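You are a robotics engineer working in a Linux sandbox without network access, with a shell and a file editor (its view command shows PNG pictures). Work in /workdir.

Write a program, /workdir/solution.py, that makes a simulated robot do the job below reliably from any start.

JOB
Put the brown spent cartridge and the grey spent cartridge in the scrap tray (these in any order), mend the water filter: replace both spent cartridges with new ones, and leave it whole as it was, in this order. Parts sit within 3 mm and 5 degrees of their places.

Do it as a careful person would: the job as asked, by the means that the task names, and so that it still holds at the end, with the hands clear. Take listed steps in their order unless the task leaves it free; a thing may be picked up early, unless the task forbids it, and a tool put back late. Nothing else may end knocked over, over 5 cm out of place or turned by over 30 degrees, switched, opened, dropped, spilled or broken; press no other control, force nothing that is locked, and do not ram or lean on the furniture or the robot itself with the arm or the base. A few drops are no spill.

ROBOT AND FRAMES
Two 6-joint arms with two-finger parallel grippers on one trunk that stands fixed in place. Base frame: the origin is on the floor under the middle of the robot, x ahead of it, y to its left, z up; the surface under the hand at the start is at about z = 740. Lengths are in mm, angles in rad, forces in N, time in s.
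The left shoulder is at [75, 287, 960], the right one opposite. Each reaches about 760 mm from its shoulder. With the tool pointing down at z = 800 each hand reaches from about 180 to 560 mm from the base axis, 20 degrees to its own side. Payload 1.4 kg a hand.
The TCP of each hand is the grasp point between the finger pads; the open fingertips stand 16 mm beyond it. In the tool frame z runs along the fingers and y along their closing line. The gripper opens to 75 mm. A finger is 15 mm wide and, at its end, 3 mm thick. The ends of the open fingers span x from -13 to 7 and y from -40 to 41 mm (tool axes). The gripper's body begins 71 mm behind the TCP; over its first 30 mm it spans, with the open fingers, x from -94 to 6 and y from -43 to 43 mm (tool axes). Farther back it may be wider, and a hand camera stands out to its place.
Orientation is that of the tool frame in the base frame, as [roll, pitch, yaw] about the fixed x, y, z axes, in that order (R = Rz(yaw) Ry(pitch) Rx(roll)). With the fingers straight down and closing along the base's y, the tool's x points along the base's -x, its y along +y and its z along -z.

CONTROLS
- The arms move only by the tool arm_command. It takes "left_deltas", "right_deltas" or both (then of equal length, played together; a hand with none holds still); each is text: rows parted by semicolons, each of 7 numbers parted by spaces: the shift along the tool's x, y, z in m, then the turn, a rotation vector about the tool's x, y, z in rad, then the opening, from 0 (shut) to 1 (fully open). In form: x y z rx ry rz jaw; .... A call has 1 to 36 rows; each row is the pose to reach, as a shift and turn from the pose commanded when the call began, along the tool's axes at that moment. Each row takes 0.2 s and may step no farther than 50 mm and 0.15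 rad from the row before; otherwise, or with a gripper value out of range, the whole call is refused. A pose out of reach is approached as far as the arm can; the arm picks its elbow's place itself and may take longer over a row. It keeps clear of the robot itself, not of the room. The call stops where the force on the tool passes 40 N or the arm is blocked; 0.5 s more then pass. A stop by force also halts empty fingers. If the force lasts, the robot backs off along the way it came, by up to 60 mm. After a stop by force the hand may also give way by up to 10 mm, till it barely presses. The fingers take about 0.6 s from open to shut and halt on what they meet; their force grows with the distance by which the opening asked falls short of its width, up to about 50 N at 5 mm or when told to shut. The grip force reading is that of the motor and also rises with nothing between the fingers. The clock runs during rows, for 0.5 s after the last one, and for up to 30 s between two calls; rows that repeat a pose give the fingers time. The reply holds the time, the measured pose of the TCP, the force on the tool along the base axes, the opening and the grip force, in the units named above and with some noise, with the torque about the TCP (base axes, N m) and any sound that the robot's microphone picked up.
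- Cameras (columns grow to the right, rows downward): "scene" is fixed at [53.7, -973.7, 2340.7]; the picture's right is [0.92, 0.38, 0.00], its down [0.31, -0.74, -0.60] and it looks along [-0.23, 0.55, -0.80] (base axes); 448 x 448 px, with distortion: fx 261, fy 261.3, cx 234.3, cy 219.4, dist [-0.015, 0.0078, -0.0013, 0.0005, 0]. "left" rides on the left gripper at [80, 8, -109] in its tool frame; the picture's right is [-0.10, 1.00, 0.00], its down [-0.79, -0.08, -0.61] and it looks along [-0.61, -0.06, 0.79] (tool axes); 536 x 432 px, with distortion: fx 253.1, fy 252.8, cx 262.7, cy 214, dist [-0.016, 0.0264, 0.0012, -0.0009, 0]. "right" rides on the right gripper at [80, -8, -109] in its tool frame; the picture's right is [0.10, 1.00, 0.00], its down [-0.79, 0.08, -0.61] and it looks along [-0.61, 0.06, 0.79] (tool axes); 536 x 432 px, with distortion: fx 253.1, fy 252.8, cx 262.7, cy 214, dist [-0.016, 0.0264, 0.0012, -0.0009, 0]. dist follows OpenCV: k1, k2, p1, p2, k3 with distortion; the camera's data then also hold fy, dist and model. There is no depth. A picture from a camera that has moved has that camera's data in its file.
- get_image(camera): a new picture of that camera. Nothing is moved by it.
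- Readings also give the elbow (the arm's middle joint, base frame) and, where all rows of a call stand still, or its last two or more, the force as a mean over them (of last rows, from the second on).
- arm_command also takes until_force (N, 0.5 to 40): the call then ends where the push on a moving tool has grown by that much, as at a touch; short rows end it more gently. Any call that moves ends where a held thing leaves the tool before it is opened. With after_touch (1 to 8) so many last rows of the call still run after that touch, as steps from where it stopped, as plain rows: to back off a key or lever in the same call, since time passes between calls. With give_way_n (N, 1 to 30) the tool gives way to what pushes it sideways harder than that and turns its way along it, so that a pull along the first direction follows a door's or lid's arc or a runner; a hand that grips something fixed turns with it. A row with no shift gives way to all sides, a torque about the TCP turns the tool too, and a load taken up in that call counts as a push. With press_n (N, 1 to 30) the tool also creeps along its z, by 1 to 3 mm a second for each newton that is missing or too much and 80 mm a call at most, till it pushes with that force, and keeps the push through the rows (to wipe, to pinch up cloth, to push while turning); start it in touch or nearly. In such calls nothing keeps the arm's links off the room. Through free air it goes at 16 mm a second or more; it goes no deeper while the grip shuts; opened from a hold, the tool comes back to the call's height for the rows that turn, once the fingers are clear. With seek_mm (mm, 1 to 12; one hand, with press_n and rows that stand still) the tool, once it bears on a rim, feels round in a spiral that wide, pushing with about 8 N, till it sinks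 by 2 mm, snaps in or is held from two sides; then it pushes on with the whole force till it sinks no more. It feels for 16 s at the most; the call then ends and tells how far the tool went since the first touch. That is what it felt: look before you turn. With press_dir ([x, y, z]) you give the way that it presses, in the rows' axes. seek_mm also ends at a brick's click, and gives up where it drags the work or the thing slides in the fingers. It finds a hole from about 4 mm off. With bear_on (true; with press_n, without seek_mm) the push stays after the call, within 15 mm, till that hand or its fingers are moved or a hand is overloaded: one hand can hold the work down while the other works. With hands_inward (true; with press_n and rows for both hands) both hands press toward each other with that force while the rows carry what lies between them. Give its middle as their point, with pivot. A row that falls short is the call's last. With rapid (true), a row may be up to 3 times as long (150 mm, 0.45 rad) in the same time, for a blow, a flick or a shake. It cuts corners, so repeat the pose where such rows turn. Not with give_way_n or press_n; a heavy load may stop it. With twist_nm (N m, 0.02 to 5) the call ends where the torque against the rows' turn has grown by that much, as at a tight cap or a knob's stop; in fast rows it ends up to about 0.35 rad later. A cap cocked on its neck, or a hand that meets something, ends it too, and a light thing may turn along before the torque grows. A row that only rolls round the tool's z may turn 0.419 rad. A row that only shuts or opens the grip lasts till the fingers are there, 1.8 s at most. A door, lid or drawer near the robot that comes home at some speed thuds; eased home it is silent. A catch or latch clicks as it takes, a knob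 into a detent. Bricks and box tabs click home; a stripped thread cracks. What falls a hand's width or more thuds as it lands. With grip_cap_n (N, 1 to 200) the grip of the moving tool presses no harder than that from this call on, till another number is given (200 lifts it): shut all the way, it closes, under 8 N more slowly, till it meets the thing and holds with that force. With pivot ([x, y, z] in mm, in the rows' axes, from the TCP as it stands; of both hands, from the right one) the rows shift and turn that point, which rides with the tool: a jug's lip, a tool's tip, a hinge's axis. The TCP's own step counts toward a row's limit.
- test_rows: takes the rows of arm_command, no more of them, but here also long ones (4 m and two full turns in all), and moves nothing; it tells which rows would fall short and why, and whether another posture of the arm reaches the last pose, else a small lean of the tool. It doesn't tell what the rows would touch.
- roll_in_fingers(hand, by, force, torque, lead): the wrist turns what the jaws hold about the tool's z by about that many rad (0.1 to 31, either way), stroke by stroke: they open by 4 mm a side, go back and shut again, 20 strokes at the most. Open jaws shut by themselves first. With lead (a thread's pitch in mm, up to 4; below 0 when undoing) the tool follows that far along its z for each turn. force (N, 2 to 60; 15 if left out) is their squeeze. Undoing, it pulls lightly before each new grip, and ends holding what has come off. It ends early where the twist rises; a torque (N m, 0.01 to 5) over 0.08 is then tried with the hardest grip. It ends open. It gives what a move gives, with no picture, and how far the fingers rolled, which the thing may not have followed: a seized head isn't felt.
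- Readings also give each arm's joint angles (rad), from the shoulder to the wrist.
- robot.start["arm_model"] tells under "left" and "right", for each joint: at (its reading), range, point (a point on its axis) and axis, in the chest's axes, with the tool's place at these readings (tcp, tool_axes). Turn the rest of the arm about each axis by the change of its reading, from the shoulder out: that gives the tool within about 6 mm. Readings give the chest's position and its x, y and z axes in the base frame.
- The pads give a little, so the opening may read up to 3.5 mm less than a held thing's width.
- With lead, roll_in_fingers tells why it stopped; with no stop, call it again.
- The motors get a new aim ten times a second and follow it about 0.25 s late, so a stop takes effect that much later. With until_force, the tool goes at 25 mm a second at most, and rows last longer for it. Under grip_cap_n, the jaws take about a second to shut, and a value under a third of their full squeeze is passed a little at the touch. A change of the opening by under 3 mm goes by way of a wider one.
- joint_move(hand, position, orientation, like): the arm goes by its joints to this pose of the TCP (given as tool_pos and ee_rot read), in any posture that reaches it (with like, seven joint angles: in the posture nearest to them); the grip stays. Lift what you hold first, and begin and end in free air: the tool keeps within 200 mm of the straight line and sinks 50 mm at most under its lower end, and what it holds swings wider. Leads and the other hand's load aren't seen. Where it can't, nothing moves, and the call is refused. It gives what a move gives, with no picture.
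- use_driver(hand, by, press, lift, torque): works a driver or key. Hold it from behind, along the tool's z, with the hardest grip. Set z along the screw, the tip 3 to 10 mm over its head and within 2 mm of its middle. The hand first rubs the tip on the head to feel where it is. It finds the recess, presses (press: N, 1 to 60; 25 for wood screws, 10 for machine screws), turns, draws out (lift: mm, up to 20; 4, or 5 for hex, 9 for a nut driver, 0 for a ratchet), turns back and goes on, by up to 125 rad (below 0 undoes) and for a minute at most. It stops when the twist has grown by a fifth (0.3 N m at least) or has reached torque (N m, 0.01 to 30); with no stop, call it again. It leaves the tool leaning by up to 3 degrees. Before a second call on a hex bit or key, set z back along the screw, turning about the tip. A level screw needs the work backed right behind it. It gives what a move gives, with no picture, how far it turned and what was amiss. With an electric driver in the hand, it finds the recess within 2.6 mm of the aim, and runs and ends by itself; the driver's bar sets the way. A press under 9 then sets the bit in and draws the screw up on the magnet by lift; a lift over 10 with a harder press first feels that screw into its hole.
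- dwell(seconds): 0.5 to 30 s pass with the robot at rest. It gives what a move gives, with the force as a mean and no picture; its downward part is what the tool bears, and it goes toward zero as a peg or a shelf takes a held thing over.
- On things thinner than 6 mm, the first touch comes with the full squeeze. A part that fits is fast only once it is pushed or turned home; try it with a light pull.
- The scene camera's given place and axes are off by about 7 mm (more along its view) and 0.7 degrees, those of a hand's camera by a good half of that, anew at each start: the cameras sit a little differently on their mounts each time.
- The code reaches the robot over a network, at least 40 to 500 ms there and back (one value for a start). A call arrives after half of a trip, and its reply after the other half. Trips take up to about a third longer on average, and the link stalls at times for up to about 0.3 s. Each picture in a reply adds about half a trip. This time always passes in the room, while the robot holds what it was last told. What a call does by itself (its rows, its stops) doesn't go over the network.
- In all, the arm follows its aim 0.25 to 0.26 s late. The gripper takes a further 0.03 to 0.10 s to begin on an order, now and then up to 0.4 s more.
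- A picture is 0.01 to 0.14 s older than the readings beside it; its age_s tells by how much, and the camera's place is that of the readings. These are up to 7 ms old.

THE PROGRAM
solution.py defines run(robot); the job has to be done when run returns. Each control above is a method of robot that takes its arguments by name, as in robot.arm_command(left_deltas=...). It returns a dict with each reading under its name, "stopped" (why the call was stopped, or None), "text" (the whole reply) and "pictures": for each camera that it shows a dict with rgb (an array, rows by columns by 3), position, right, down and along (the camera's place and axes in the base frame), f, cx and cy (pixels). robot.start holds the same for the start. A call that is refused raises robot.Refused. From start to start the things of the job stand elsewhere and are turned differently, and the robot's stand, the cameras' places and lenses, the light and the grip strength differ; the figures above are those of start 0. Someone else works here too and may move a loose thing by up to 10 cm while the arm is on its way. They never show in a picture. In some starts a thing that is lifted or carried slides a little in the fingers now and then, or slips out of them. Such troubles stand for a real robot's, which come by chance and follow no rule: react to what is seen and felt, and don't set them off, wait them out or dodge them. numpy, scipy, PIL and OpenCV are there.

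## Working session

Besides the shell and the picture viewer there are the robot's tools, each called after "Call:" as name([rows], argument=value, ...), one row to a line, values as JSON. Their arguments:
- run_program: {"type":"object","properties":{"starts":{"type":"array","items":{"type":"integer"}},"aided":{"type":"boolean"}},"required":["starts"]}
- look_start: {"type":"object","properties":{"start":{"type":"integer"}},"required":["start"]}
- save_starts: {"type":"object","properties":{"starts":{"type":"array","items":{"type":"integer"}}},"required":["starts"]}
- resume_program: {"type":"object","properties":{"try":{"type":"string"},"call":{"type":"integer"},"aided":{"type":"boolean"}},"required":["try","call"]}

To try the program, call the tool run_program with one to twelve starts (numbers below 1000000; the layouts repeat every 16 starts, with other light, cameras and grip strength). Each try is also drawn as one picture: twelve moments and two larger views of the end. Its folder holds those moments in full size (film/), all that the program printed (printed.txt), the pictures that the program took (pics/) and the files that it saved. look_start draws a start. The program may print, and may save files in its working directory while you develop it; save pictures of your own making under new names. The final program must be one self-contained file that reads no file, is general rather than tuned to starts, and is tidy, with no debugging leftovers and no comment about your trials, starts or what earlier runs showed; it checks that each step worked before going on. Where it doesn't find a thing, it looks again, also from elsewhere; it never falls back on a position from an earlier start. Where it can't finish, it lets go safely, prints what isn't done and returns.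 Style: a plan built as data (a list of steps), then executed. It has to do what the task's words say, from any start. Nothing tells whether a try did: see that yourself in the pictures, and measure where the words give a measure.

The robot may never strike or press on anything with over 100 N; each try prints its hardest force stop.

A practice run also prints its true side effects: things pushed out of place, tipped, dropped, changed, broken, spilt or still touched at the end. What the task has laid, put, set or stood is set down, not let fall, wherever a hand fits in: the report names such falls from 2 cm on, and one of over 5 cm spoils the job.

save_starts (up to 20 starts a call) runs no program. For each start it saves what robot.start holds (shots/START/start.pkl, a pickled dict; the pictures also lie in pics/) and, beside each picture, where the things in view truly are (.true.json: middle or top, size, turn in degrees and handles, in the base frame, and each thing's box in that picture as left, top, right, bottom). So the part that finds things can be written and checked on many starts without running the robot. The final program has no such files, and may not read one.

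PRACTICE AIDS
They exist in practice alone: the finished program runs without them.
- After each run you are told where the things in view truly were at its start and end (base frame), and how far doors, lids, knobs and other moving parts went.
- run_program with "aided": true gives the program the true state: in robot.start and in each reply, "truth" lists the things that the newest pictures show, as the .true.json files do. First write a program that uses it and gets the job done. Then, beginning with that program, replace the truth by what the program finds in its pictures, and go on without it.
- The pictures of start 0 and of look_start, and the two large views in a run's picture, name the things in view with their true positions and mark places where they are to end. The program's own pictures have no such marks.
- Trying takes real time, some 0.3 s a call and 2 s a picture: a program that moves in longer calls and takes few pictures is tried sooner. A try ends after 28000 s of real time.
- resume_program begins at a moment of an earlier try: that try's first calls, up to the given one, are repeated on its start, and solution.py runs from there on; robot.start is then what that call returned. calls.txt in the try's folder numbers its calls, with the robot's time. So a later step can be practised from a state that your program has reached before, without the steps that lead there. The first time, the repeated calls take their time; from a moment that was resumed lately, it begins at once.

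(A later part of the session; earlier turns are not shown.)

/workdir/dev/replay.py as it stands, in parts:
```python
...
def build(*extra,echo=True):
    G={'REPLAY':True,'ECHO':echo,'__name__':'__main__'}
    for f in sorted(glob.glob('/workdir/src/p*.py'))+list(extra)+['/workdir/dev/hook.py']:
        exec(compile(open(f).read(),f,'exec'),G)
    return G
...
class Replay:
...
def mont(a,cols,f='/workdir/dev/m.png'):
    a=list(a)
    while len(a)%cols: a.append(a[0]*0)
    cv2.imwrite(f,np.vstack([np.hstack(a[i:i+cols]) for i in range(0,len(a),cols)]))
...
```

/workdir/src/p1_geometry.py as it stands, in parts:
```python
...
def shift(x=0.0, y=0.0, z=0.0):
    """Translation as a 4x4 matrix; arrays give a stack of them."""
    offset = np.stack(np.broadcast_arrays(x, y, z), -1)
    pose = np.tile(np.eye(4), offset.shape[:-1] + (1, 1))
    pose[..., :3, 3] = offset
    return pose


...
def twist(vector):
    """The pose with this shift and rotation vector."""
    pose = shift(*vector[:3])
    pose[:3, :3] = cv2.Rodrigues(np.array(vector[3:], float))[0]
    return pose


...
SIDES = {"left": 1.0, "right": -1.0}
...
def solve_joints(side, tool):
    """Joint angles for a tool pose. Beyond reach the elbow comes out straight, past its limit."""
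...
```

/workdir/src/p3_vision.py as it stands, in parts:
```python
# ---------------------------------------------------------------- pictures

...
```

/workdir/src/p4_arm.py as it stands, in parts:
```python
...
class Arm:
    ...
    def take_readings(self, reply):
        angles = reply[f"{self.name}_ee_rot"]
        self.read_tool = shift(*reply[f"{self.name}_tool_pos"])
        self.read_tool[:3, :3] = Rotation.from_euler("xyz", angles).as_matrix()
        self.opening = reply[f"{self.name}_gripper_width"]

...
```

View /workdir/dev/m.png

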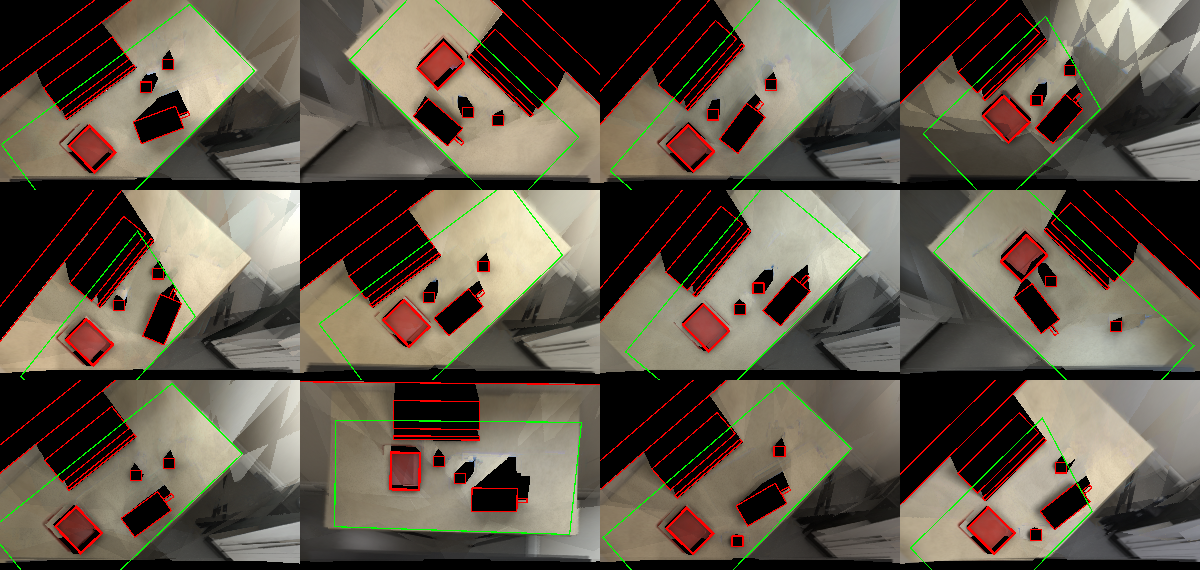

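Call:
run_program(starts=[21], aided=true)

```text
start 21: the program ran to its end; ended at 310 s after 187 calls; force stops 0; side effects: wf new is still touched; picture: runs/012_start21/film.png
truly, at the start (base frame, mm): spent cartridge middle [414.0, -17.0, 828.0], turned -49.0 degrees; scrap tray top [378.0, 223.0, 744.0], turned -45.0 degrees; spent cartridge middle [473.0, -84.0, 828.0], turned -49.0 degrees; filter jug middle [453.0, -57.0, 811.0], turned -49.0 degrees; new cartridge middle [512.0, 116.0, 783.0], turned 103.0 degrees; new cartridge middle [673.0, -160.0, 783.0], turned -29.0 degrees; jug lid middle [437.0, -39.0, 894.0], turned -49.0 degrees; scrap tray middle [378.0, 223.0, 755.0], turned -45.0 degrees; leaflet middle [657.0, 284.0, 873.0], turned -52.0 degrees
truly, at the end (base frame, mm): spent cartridge middle [409.0, 257.0, 787.0], turned -90.0 degrees; spent cartridge middle [346.0, 193.0, 787.0], turned -60.0 degrees; filter jug middle [453.0, -57.0, 811.0], turned -49.0 degrees; new cartridge middle [414.0, -17.0, 828.0], turned -49.0 degrees; new cartridge middle [665.0, -161.0, 817.0], turned -30.0 degrees; jug lid middle [310.0, 454.0, 758.0], turned 46.0 degrees; leaflet middle [657.0, 284.0, 873.0], turned -52.0 degrees; scrap tray middle [378.0, 223.0, 755.0], turned -45.0 degrees
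orld, thing, goal) if stopover else goal)
    ~~~~~~~~~~^^^^^^^^^^^^^^^^^^^^^^^^^^^^^^^^^^^^^^^^^^^^^^^^^^^^^^^^^^^^^^^^^
  File "solution.py", line 1462, in g
    r = f(*a, **k)
  File "solution.py", line 1354, in place
    raise Trouble("no way to leave it")
<run_path>.Trouble: no way to leave it
```

```bash
cd /workdir; grep -v '^\[25\]' runs/012_start21/notes.txt | sed 's/  */ /g; s/\[ /[/g' | awk 'NR<75' | cut -c1-130
```

```text
[0] fingers left [-0.5 0.8 3.7]
[0] fingers right [-0.7 -3.5 -1.2]
[27] see r 226/237 d314 x7 o1 lid [435.9 -46.8 894.2] -49.9 lean 0.6 | err [-1.1 -7.8 0.2] -0.9 tilt 0
[27] see r 81/88 d556 x2 o1 tray [380.1 214.2 755.2] 133.8 lean 0.2 | err [2.1 -8.8 0.2] -1.2 tilt 0
[27] see r NO front spent [412.6 -23.9 828.6] -49.9 lean 0.3 | err [-1.4 -6.9 0.6] -0.9 tilt 0
[27] see r NO rear spent [470.5 -92.8 828.1] -49.9 lean 0.3 | err [-2.5 -8.8 0.1] -0.9 tilt 0
[27] see r 30/31 d528 x2 o0 first new c [510.1 101. 783. ] 0.0 lean 0.1 | err [-1.9 -15. 0. ] -103.0 tilt 0
[27] see r 58/61 d534 x1 o0 second new [665.5 -173. 782.6] 0.0 lean 0.1 | err [-7.5 -13. -0.4] 29.0 tilt 0
[27] best_hold 2.2 left 1260
[27] PICK left lid w18 tilt 30 head 180 t=43.9
[31] see l 158/176 d171 x3 o1 lid [436.4 -47.5 893.9] -50.0 lean 0.5 | err [-0.6 -8.5 -0.1] -1.0 tilt 0
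[31] see l NO front spent [412.8 -24.4 828.4] -50.0 lean 0.3 | err [-1.2 -7.4 0.4] -1.0 tilt 0
[31] see l NO rear spent [470.7 -93.3 828.1] -50.0 lean 0.3 | err [-2.3 -9.3 0.1] -1.0 tilt 0
[31] see l NO second new [665.3 -173.3 782.7] 0.0 lean 0.1 | err [-7.7 -13.3 -0.3] 29.0 tilt 0
[32] glide l [436.5 -47.6 930.6] miss [-0.2 1. 2.1] [-0. -0.1 0.3] F [0.8 -0.3 0.9] w 47.3
[33] glide l [436.5 -47.6 930.6] miss [-0.5 0.8 -0.8] [-0. -0.1 0. ] F [0.6 -0.3 0.8] w 47.3
[34] see l 172/183 d164 x4 o1 lid [436.3 -47.6 893.9] -50.0 lean 0.5 | err [-0.7 -8.6 -0.1] -1.0 tilt 0
[34] see l NO front spent [412.8 -24.6 828.4] -50.0 lean 0.3 | err [-1.2 -7.6 0.4] -1.0 tilt 0
[34] see l NO rear spent [470.6 -93.6 828.1] -50.0 lean 0.3 | err [-2.4 -9.6 0.1] -1.0 tilt 0
[34] see l NO second new [665.1 -173.4 782.7] 0.0 lean 0.1 | err [-7.9 -13.4 -0.3] 29.0 tilt 0
[35] glide l [436.5 -47.6 908.6] miss [0.7 -0.9 2.6] [-0.2 -0.5 -0. ] F [0.2 0.1 0.1] w 47.3
[36] glide l [436.5 -47.6 908.6] miss [-0.1 -0.4 -2. ] [0.1 0.1 -0.1] F [-1.7 1.5 -0.1] w 47.3
[37] glide l [436.5 -47.6 908.6] miss [0.2 -0.1 -1.9] [0.1 0.1 -0.1] F [1.5 -1. 0.8] w 47.3
[38] glide l [436.5 -47.6 908.6] miss [-0.4 0.5 -1.9] [0.2 0.2 -0.1] F [1.3 -1. -0.2] w 47.3
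[40] HEARD pop STOPPED None
[40] glide l [436.5 -47.6 938.6] miss [-4.1 4.1 -11.4] [1.3 1.3 -0.1] F [0. 0.2 -2.2] w 17.4
[41] see l NO jug [451.6 -66.3 811.2] -50.0 lean 0.3 | err [-1.4 -9.3 0.2] -1.0 tilt 0
[41] see l 175/229 d150 x1 o1 lid [434.2 -44.6 914.5] -50.1 lean 2.8 | err [1.2 -9.6 0.5] -1.1 tilt 2
[41] see l NO front spent [412.8 -24.6 828.4] -50.0 lean 0.3 | err [-1.2 -7.6 0.4] -1.0 tilt 0
[41] see l NO rear spent [470.6 -93.6 828.1] -50.0 lean 0.3 | err [-2.4 -9.6 0.1] -1.0 tilt 0
[41] see l NO second new [665.1 -173.4 782.7] 0.0 lean 0.1 | err [-7.9 -13.4 -0.3] 29.0 tilt 0
[41] PLACE left lid None
[43] see l 237/253 d151 x1 o1 lid [325.5 447.9 808.9] 44.8 lean 1.1 | err [14.5 -5.1 -0.1] -1.2 tilt 1
[44] glide l [322.4 447.3 782.8] miss [-1.3 -2.6 -0.3] [-0.1 0.7 -0.2] F [-0.6 0. 0.4] w 17.4
[45] glide l [322.4 447.3 782.8] miss [-2.1 -0.4 -1.1] [-0.4 0.4 0.2] F [-1.1 -0.4 -1.1] w 17.4
[46] glide l [322.4 447.3 782.8] miss [-0.5 1.2 -0.6] [-0.1 -0.1 -0.1] F [1.1 0.4 -1.4] w 17.4
[47] glide l [322.4 447.3 768.8] miss [0.2 1.8 2.8] [0.1 -0.4 -0.1] F [0.2 -0.4 1.8] w 17.4
[49] glide l [322.4 447.3 820.8] miss [1. 1.6 -0.9] [0.2 -0.7 -0.1] F [-0.6 -0.7 -1.1] w 47.1
[50] see l 185/229 d181 x1 o1 lid [324.5 450.7 758.3] 44.9 lean 0.1 | err [14.5 -3.3 0.3] -1.1 tilt 0
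[50] LOCATE front spent cartridge
[53] see r 510/516 d335 x3 o1 jug [451.9 -65.8 811.1] -50.0 lean 0.3 | err [-1.1 -8.8 0.1] -1.0 tilt 0
[53] see r 142/162 d637 x8 o1 lid [323.8 451.2 758.4] 44.8 lean 0.2 | err [13.8 -2.8 0.4] -1.2 tilt 0
[53] see r 99/110 d445 x2 o1 tray [381.2 214.2 755.2] 133.6 lean 0.2 | err [3.2 -8.8 0.2] -1.4 tilt 0
[53] see r 47/51 d290 x0 o0 front spent [413.7 -24.5 828.3] -50.1 lean 0.3 | err [-0.3 -7.5 0.3] -1.1 tilt 0
[53] see r 49/50 d300 x0 o0 rear spent [471.4 -93.7 827.9] -50.1 lean 0.3 | err [-1.6 -9.7 -0.1] -1.1 tilt 0
[53] see r 52/52 d459 x2 o0 second new [666.9 -174. 782.5] 0.0 lean 0.1 | err [-6.1 -14. -0.5] 29.0 tilt 0
[56] see l 190/248 d427 x3 o1 jug [452.7 -66.5 811.1] -50.1 lean 0.3 | err [-0.3 -9.5 0.1] -1.1 tilt 0
[56] see l 36/37 d371 x0 o0 front spent [414. -24.8 828.4] -50.1 lean 0.4 | err [0. -7.8 0.4] -1.1 tilt 0
[56] see l 42/47 d423 x1 o0 rear spent [471.8 -93.9 828.1] -50.1 lean 0.4 | err [-1.2 -9.9 0.1] -1.1 tilt 0
[56] see l 56/57 d434 x1 o0 first new c [511.4 100.7 782.9] 0.0 lean 0.1 | err [-0.6 -15.3 -0.1] -103.0 tilt 0
[56] see l 30/30 d602 x2 o0 second new [667.5 -174.4 782.5] 0.0 lean 0.1 | err [-5.5 -14.4 -0.5] 29.0 tilt 0
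[58] see l 330/375 d307 x4 o1 jug [452.9 -67.2 811.1] -50.0 lean 0.3 | err [-0.1 -10.2 0.1] -1.0 tilt 0
[58] see l 44/49 d250 x0 o1 front spent [414.2 -25.5 828.5] -49.5 lean 0.4 | err [0.2 -8.5 0.5] -0.5 tilt 0
[58] see l 42/45 d302 x0 o1 rear spent [472.1 -94.5 828. ] -49.5 lean 0.4 | err [-0.9 -10.5 0. ] -0.5 tilt 0
[58] see l 39/39 d477 x2 o0 second new [667.8 -174.6 782.4] 0.0 lean 0.1 | err [-5.2 -14.6 -0.6] 29.0 tilt 0
[58] best_hold 1.1 left 144
[58] PICK left front spent cartridge w12 tilt 30 head 180 t=107.0
[61] see l 342/367 d283 x6 o1 jug [452.9 -67.4 811.1] -50.0 lean 0.4 | err [-0.1 -10.4 0.1] -1.0 tilt 0
[61] see l 41/48 d226 x0 o1 front spent [414.1 -25.6 828.4] -49.5 lean 0.4 | err [0.1 -8.6 0.4] -0.5 tilt 0
[61] see l 49/57 d287 x1 o1 rear spent [472. -94.5 828. ] -49.7 lean 0.4 | err [-1. -10.5 0. ] -0.7 tilt 0
[61] see l NO second new [667.7 -174.5 782.5] 0.0 lean 0.1 | err [-5.3 -14.5 -0.5] 29.0 tilt 0
[62] glide l [414.7 -21.3 891.6] miss [-1.1 -0.7 4.2] [-0.1 -0.2 -0.2] F [-0.3 0.7 1.9] w 41.4
[63] glide l [414.7 -21.3 891.6] miss [-0.2 -0. -0.9] [-0. 0.1 -0.1] F [0.4 0.2 0.8] w 41.4
[64] see l 323/345 d259 x4 o1 jug [452.8 -67.5 811. ] -49.9 lean 0.4 | err [-0.2 -10.5 0. ] -0.9 tilt 0
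[64] see l 31/34 d203 x0 o1 front spent [414. -25.6 828.4] -49.6 lean 0.5 | err [0. -8.6 0.4] -0.6 tilt 0
[64] see l 43/52 d268 x0 o1 rear spent [472. -94.6 828. ] -49.9 lean 0.4 | err [-1. -10.6 -0. ] -0.9 tilt 0
[65] glide l [414.7 -21.3 869.5] miss [0.5 0.4 -0. ] [-0.1 -0.1 0. ] F [0.4 -1.2 0.5] w 41.4
[67] glide l [414.7 -21.3 987.5] miss [-1. 2.1 -13.9] [1.1 1.4 0. ] F [-1.2 1. -2.3] w 11.6
[68] see l 320/334 d332 x2 o1 jug [452.9 -67.6 811. ] -49.9 lean 0.4 | err [-0.1 -10.6 0. ] -0.9 tilt 0
[68] see l 112/129 d186 x0 o1 front spent [413. -23.2 933. ] -49.4 lean 2.6 | err [1. -9.2 1. ] -1.4 tilt 2
[68] see l NO rear spent [472. -94.6 828. ] -50.0 lean 0.4 | err [-1. -10.6 -0. ] -1.0 tilt 0
[68] see l 40/40 d505 x1 o0 second new [667.8 -174.6 782.5] 0.0 lean 0.1 | err [-5.2 -14.6 -0.5] 29.0 tilt 0
[68] PLACE left front spent cartridge tray
[70] see l 114/144 d246 x8 o1 tray [382. 214.5 755.2] 133.7 lean 0.2 | err [4. -8.5 0.2] -1.3 tilt 0
```

```bash
cd /workdir; sed -n '/LOCATE first/,$p' runs/012_start21/notes.txt | sed 's/  */ /g; s/\[ /[/g' | grep -v -e ' tray ' -e 'spent' -e ' lid ' | cut -c1-130 | head -78
```

```text
[101] LOCATE first new cartridge
[103] see r 66/66 d280 x3 o0 first new c [511.8 101.5 782.8] 0.0 lean 0.2 | err [-0.2 -14.5 -0.2] -103.0 tilt 0
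[106] see l 179/249 d434 x3 o1 jug [453.3 -66.1 810.5] -49.9 lean 0.5 | err [0.3 -9.1 -0.5] -0.9 tilt 0
[106] see l 51/60 d378 x1 o0 first new c [511.7 101.6 782.8] 0.0 lean 0.2 | err [-0.3 -14.4 -0.2] -103.0 tilt 0
[108] see l 118/177 d338 x1 o1 jug [453.3 -66.2 810.5] -49.9 lean 0.5 | err [0.3 -9.2 -0.5] -0.9 tilt 0
[108] RELOCATED first new c [514.4 102.8 782.8] 101.6 lean 0.2 | err [2.4 -13.2 -0.2] -1.4 tilt 0
[108] see l 89/89 d252 x3 o1 first new c [514.3 103.4 782.2] 101.9 lean 0.2 | err [2.3 -12.6 -0.8] -1.1 tilt 0
[108] see l 56/64 d491 x1 o0 second new [669.7 -174. 781.9] 0.0 lean 0.1 | err [-3.3 -14. -1.1] 29.0 tilt 0
[108] best_hold inf None 1
[108] best_hold 15.1 left 1166
[108] PICK left first new cartridge w12 tilt 10 head -0 t=194.2
[111] see l 100/100 d249 x1 o1 first new c [514.8 103.8 782.2] 101.9 lean 0.2 | err [2.8 -12.2 -0.8] -1.1 tilt 0
[112] glide l [511.7 104.3 846.1] miss [1.5 -0.5 4.1] [-0.2 -0.7 0.1] F [0.2 1.5 1.5] w 41.6
[113] glide l [511.7 104.3 846.1] miss [-0.7 0.7 -2.5] [0.2 0.6 -0.1] F [-3.6 1.4 0.3] w 41.6
[114] glide l [511.7 104.3 846.1] miss [-1.3 1. -4.1] [0.1 0.4 -0. ] F [2.4 -1.7 -0.4] w 41.6
[115] glide l [511.7 104.3 846.1] miss [0.7 -0.5 0.5] [0.1 0.1 -0.1] F [-1.9 1. -1. ] w 41.6
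[116] see l 110/111 d222 x0 o1 first new c [515. 103.7 782.1] 102.0 lean 0.2 | err [3. -12.3 -0.9] -1.0 tilt 0
[117] glide l [511.9 104.3 824.1] miss [1.3 -1.7 7. ] [-0.3 -0.5 -0.2] F [0.7 0.4 0.9] w 41.6
[118] glide l [511.9 104.3 824.1] miss [-0.5 0.4 -1.2] [0.1 0.1 0.1] F [-2.3 0.5 -0.3] w 41.6
[120] glide l [511.9 104.3 874.1] miss [-3.1 3. -14. ] [0.6 1. -0. ] F [0.5 0.3 -3.3] w 11.2
[121] see l 90/90 d200 x0 o1 first new c [510.8 108.2 819. ] 101.9 lean 2.3 | err [3.8 -9.8 0. ] -1.1 tilt 2
[121] PLACE left first new cartridge None
[123] see l 90/92 d200 x0 o1 first new c [272.2 79.6 831.1] -134.9 lean 1.1 | err [4.2 -5.4 3.1] -0.9 tilt 2
[124] glide l [273.8 73.5 835.1] miss [0.4 1.1 0.6] [0.1 -0.1 -0.1] F [-1.3 -0.1 -0.8] w 11.2
[125] glide l [273.8 73.5 821.1] miss [0.1 0.6 5.7] [0.3 0. -0.2] F [-1.2 0.2 3.7] w 11.2
[127] glide l [273.8 73.5 873.1] miss [-0.6 0.6 -3.6] [0.4 0.4 -0.3] F [0.2 0.2 -0.8] w 41.3
[128] see l 103/104 d240 x3 o1 first new c [273.5 79.3 783.5] -135.9 lean 0.0 | err [3.5 -5.7 0.5] -1.9 tilt 0
[128] LOCATE first new cartridge
[130] see l 186/195 d364 x2 o1 jug [453.2 -66.3 810.8] -49.9 lean 0.5 | err [0.2 -9.3 -0.2] -0.9 tilt 0
[130] see l 92/92 d279 x1 o1 first new c [273.3 79.8 783.5] -135.9 lean 0.0 | err [3.3 -5.2 0.5] -1.9 tilt 0
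[130] best_hold 1.1 left 1
[130] PICK left first new cartridge w12 tilt 30 head 180 t=227.0
[133] see l 110/111 d228 x3 o1 first new c [272.6 79.3 783.9] -135.7 lean 0.0 | err [2.6 -5.7 0.9] -1.7 tilt 0
[134] glide l [276.9 79.3 847.1] miss [-0.9 1. 3.1] [0.2 -0.3 -0.1] F [1. 0.3 0.8] w 41.3
[135] glide l [276.9 79.3 847.1] miss [-0.2 -0.2 -1.4] [-0. 0. -0.] F [-0.5 -0.1 1.1] w 41.3
[136] see l 113/118 d202 x2 o1 first new c [272.6 79.1 784. ] -135.7 lean 0.0 | err [2.6 -5.9 1. ] -1.7 tilt 0
[137] glide l [276.9 79.1 825.2] miss [0.8 -1.1 -0.3] [-0.1 -0.1 -0. ] F [-1.4 0.2 2.5] w 41.3
[139] glide l [276.9 79.1 875.2] miss [-1.3 -0.8 -8.5] [0.1 0.9 0.1] F [0. 1.2 -1. ] w 11.5
[140] see l 84/95 d187 x2 o1 first new c [270.1 78.8 826.5] -135.4 lean 1.5 | err [2.1 -5.2 2.5] -1.4 tilt 1
[140] PLACE left first new cartridge jug
[142] see l 241/252 d342 x2 o1 jug [453.1 -66.3 810.7] -49.9 lean 0.4 | err [0.1 -9.3 -0.3] -0.9 tilt 0
[142] see l 67/80 d187 x0 o1 first new c [410.2 -24.4 944.6] -50.3 lean 1.2 | err [0.2 -6.4 0.6] -1.3 tilt 1
[142] see l 45/47 d514 x1 o0 second new [669.7 -174. 781.9] 0.0 lean 0.1 | err [-3.3 -14. -1.1] 29.0 tilt 0
[143] glide l [413.3 -19. 952.6] miss [-3.8 0.9 -5.7] [0.8 0.9 -0.2] F [2.5 -1.9 -0.2] w 11.5
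[144] glide l [413.3 -19. 952.6] miss [-1.9 1.1 -3.3] [0.5 0.7 -0. ] F [-0.6 -0.2 -1.7] w 11.5
[145] glide l [413.3 -19. 952.6] miss [0.8 0.6 -0.3] [0.2 -0.1 -0. ] F [-0.3 -0.7 -1.6] w 11.5
[146] see l 345/367 d312 x2 o1 jug [453.2 -66.4 810.7] -49.9 lean 0.4 | err [0.2 -9.4 -0.3] -0.9 tilt 0
[146] see l 65/78 d187 x1 o1 first new c [415.2 -23.3 912.2] -49.8 lean 0.4 | err [1.2 -6.3 1.2] -0.8 tilt 0
[146] see l 39/39 d495 x2 o0 second new [669.8 -173.9 781.9] 0.0 lean 0.1 | err [-3.2 -13.9 -1.1] 29.0 tilt 0
[147] glide l [413.2 -19. 930.6] miss [1.6 -0.1 4.5] [-0.2 -0.6 0. ] F [0.9 -1.4 -0.9] w 11.5
[148] glide l [413.2 -19. 930.6] miss [0.9 0. 1.9] [-0.2 -0.5 0. ] F [-0.5 -0.6 -0.3] w 11.5
[149] glide l [413.2 -19. 930.6] miss [0.7 0.1 -0.3] [0.1 0.2 -0. ] F [-2.1 0.9 -0.6] w 11.5
[150] glide l [413.2 -19. 907.6] miss [0.2 0.3 1.5] [-0.2 0.2 0. ] F [-0.5 -0.1 0.1] w 11.5
[152] glide l [413.2 -19. 895.6] miss [-0.1 0.1 2. ] [-0.2 0.2 -0.1] F [0.1 -0.5 0.6] w 11.4
[154] glide l [413.2 -19. 882.6] miss [0.3 -0.4 1.7] [-0.1 0.4 -0. ] F [-0.1 0.4 -0.6] w 11.4
[156] glide l [413.2 -19. 867.6] miss [0.4 -0.5 1.5] [-0.2 0.3 -0. ] F [0.4 -0.4 -0.1] w 11.4
[158] glide l [413.2 -19. 862.6] miss [0.4 -0.6 6.3] [-0.2 0.3 -0. ] F [-0.6 0.2 3.3] w 11.4
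[160] glide l [413.2 -19. 855.6] miss [0.5 -0.6 13. ] [-0.3 0.2 -0. ] F [-2.1 0.5 6.6] w 11.4
[162] glide l [413.2 -19. 866.6] miss [0.5 -0.4 2.4] [-0.3 0.3 -0.1] F [-0.6 -0.3 0.9] w 11.4
[164] glide l [413.2 -19. 917.6] miss [3. -2.1 -1.4] [-0.7 -0.3 -0.2] F [0.4 -0.3 -1.8] w 41.2
[165] see l 350/376 d279 x2 o1 jug [453.1 -66.4 810.7] -49.9 lean 0.5 | err [0.1 -9.4 -0.3] -0.9 tilt 0
[165] see l 62/67 d224 x0 o1 first new c [415. -26.1 827.2] -51.3 lean 0.7 | err [1. -9.1 -0.8] -2.3 tilt 0
[165] see l NO second new [669.8 -173.9 781.9] 0.0 lean 0.1 | err [-3.2 -13.9 -1.1] 29.0 tilt 0
[165] LOCATE second new cartridge
[168] see r 61/61 d284 x8 o0 second new [670.2 -173.6 781.6] 0.0 lean 0.2 | err [-2.8 -13.6 -1.4] 29.0 tilt 0
[170] see r 50/60 d430 x2 o0 second new [670.1 -173.7 781.5] 0.0 lean 0.2 | err [-2.9 -13.7 -1.5] 29.0 tilt 0
[172] RELOCATED second new [667.7 -176.5 781.5] -31.4 lean 0.2 | err [-5.3 -16.5 -1.5] -2.4 tilt 0
[172] see r 84/86 d319 x3 o1 second new [666.6 -175.9 781.2] -31.0 lean 0.2 | err [-6.4 -15.9 -1.8] -2.0 tilt 0
[172] best_hold 8.2 right 1
[172] PICK right second new cartridge w32 tilt 60 head -90 t=288.7
[175] see r 100/106 d193 x8 o1 second new [669.6 -175. 780.7] -31.0 lean 0.2 | err [-3.4 -15. -2.3] -2.0 tilt 0
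[176] glide r [668.6 -176.9 841.7] miss [0.1 -0.7 4.1] [0. -0.3 -0.1] F [-0.3 -0.5 0.1] w 61.5
[177] glide r [668.6 -176.9 841.7] miss [-0.6 -0.3 -2.7] [0.1 0.3 -0.1] F [-3.1 -0.4 0.6] w 61.5
[178] glide r [668.6 -176.9 841.7] miss [-1. -0.1 -1.7] [-0. 0.3 0.1] F [-4.3 -0.8 0.8] w 61.5
[179] glide r [668.6 -176.9 841.7] miss [1.4 -0. 1.6] [0. -0.1 0.2] F [-0.9 -0.1 1. ] w 61.5
[180] see r 59/97 d172 x4 o1 second new [670. -174.5 780.5] -30.9 lean 0.1 | err [-3. -14.5 -2.5] -1.9 tilt 0
[181] glide r [668.9 -176.5 819.5] miss [2. -0.1 4.7] [0.1 -0.4 0.2] F [1.4 -0.1 1.7] w 61.5
[182] glide r [668.9 -176.5 819.5] miss [-1.9 -2.5 -6.2] [-0.2 0.2 -0.4] F [-7.4 0.1 2. ] w 61.5
```

```bash
cd /workdir/dev; cat > pic.py <<'E'
# pic.py run cols scale idx... : show logged pictures by log index (upright)
from replay import *
L=Replay(sys.argv[1]).log;a=[]
for i in map(int,sys.argv[4:]):
    im=list(L[i][2]['pictures'].values())[0]['rgb'][:300,:,::-1][::-1,::-1];k=float(sys.argv[3])
    im=cv2.resize(im,None,fx=k,fy=k,interpolation=cv2.INTER_CUBIC if k>1 else cv2.INTER_AREA);cv2.putText(im,str(i),(3,14),0,.5,(0,255,255));a.append(im)
mont(a,int(sys.argv[2]))
E
python3 pic.py 012_start21 3 0.9 53 103 168 172 180 146
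cat > fr.py <<'E'
from replay import *
G=build();globals().update({k:v for k,v in G.items() if k[0]!='_'})
def tool(r,h):
    T=shift(*r[h+'_tool_pos']);T[:3,:3]=Rotation.from_euler('xyz',r[h+'_ee_rot']).as_matrix();return T
for run in sys.argv[1:]:
  L=Replay(run).log
  for h,s in SIDES.items():
    C=tool(L[0][2],h);q0=solve_joints(s,C);D=[]
    for n,k,r in L:
        if h+'_deltas' in k:
            rows=np.array([[float(x) for x in w.split()] for w in k[h+'_deltas'].split(';')]);Q=np.array([solve_joints(s,C@twist(w[:6]*np.repeat([1000,1],3))) for w in np.vstack([np.zeros(7),rows])])
            C=C@twist(rows[-1,:6]*np.repeat([1000,1],3));q=solve_joints(s,tool(r,h))
            D.append((Q[-1]-q,Q[-1]-Q[max(0,len(Q)-6)],np.full(6,5<r[h+'_gripper_width']<35)));q0=q
    D=np.array(D);print(run,h)
    for load in (0,1):
        o=''
        for j in range(6):
            for sg in (1,-1):
                e=1000*D[(D[:,1,j]*sg>0.025)&(D[:,2,j]==load),0,j];o+=' %5.1f~%.1f'%(e.mean(),e.std()) if len(e) else '         -'
            o+=' |'
        if D[:,2,0].any() or not load: print(o)
E
python3 fr.py 012_start21 011_start16 011_start17 011_start18 011_start19
```

```text
012_start21 left
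   7.8~4.9   1.0~3.5 |   9.4~5.6  -3.8~4.5 |   0.0~7.4  -7.1~7.3 |   6.1~4.7  -5.4~6.3 |   1.5~1.4  -6.9~4.2 |   6.6~5.5  -1.6~4.7 |
   2.4~0.0  -0.4~0.0 |   4.2~4.5  -9.3~1.8 |   1.3~4.7 -16.4~13.2 |   1.8~14.1 -14.0~8.1 |  -1.8~1.3 -13.9~0.0 |   8.7~0.0  -1.1~1.5 |
012_start21 right
   3.0~4.0  -4.3~4.5 |   3.4~7.0  -6.3~7.6 |   0.6~12.5  -0.7~15.3 |   6.0~9.0  -4.1~4.1 |   5.7~2.0  -4.4~2.6 |   2.1~4.5  -4.5~2.6 |
   1.0~0.0         - |  -1.1~0.0  -9.8~0.0 |   9.3~6.8 -13.3~7.5 |  -4.2~0.6 -23.4~3.6 |         -  -8.1~0.0 |  -1.3~0.0         - |
011_start16 left
   2.4~2.7  -4.8~0.4 |   1.0~0.0  -1.5~1.3 |  -2.3~0.6  -3.6~0.0 |   7.7~1.7  -2.4~1.0 |         -         - |   4.9~0.0         - |
011_start16 right
   4.5~2.9  -1.0~2.7 |   7.8~0.0  -1.3~0.0 |  -0.0~0.0  -6.9~0.0 |   4.6~0.0  -1.6~0.1 |         -         - |         -   1.9~0.0 |
011_start17 left
   5.8~4.9  -9.0~0.6 |   7.2~0.0  -3.6~1.4 |   5.8~0.1  -7.6~0.0 |   2.7~2.2  -4.8~0.2 |         -         - |         -  -1.1~0.0 |
011_start17 right
   1.2~7.2  -3.8~2.1 |  11.4~0.0  -9.7~0.0 |   8.4~0.0  -7.5~0.0 |   2.6~0.0  -4.5~3.9 |         -         - |  10.8~0.0         - |
011_start18 left
   1.4~4.2  -0.8~2.6 |   3.3~0.0  -5.2~6.9 |   5.1~6.8  -7.1~0.0 |   7.3~1.0  -2.2~3.5 |         -         - |   7.2~0.0         - |
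011_start18 right
   3.2~2.3  -8.9~0.8 |   7.1~0.0   2.0~0.0 |  -0.6~0.0  -8.6~0.6 |   8.4~0.9  -7.5~5.2 |         -         - |         -         - |
011_start19 left
   0.4~3.3  -5.0~4.3 |   3.4~0.0  -0.6~0.7 |  -0.5~4.3  -2.3~0.0 |   2.8~0.5  -2.2~2.5 |         -         - |  -0.5~0.0         - |
011_start19 right
   3.8~2.3  -1.9~3.3 |   3.6~0.0  -5.0~0.0 |   3.4~0.0  -9.2~0.0 |   5.0~0.0  -5.9~0.3 |         -         - |         -   1.8~0.0 |
```

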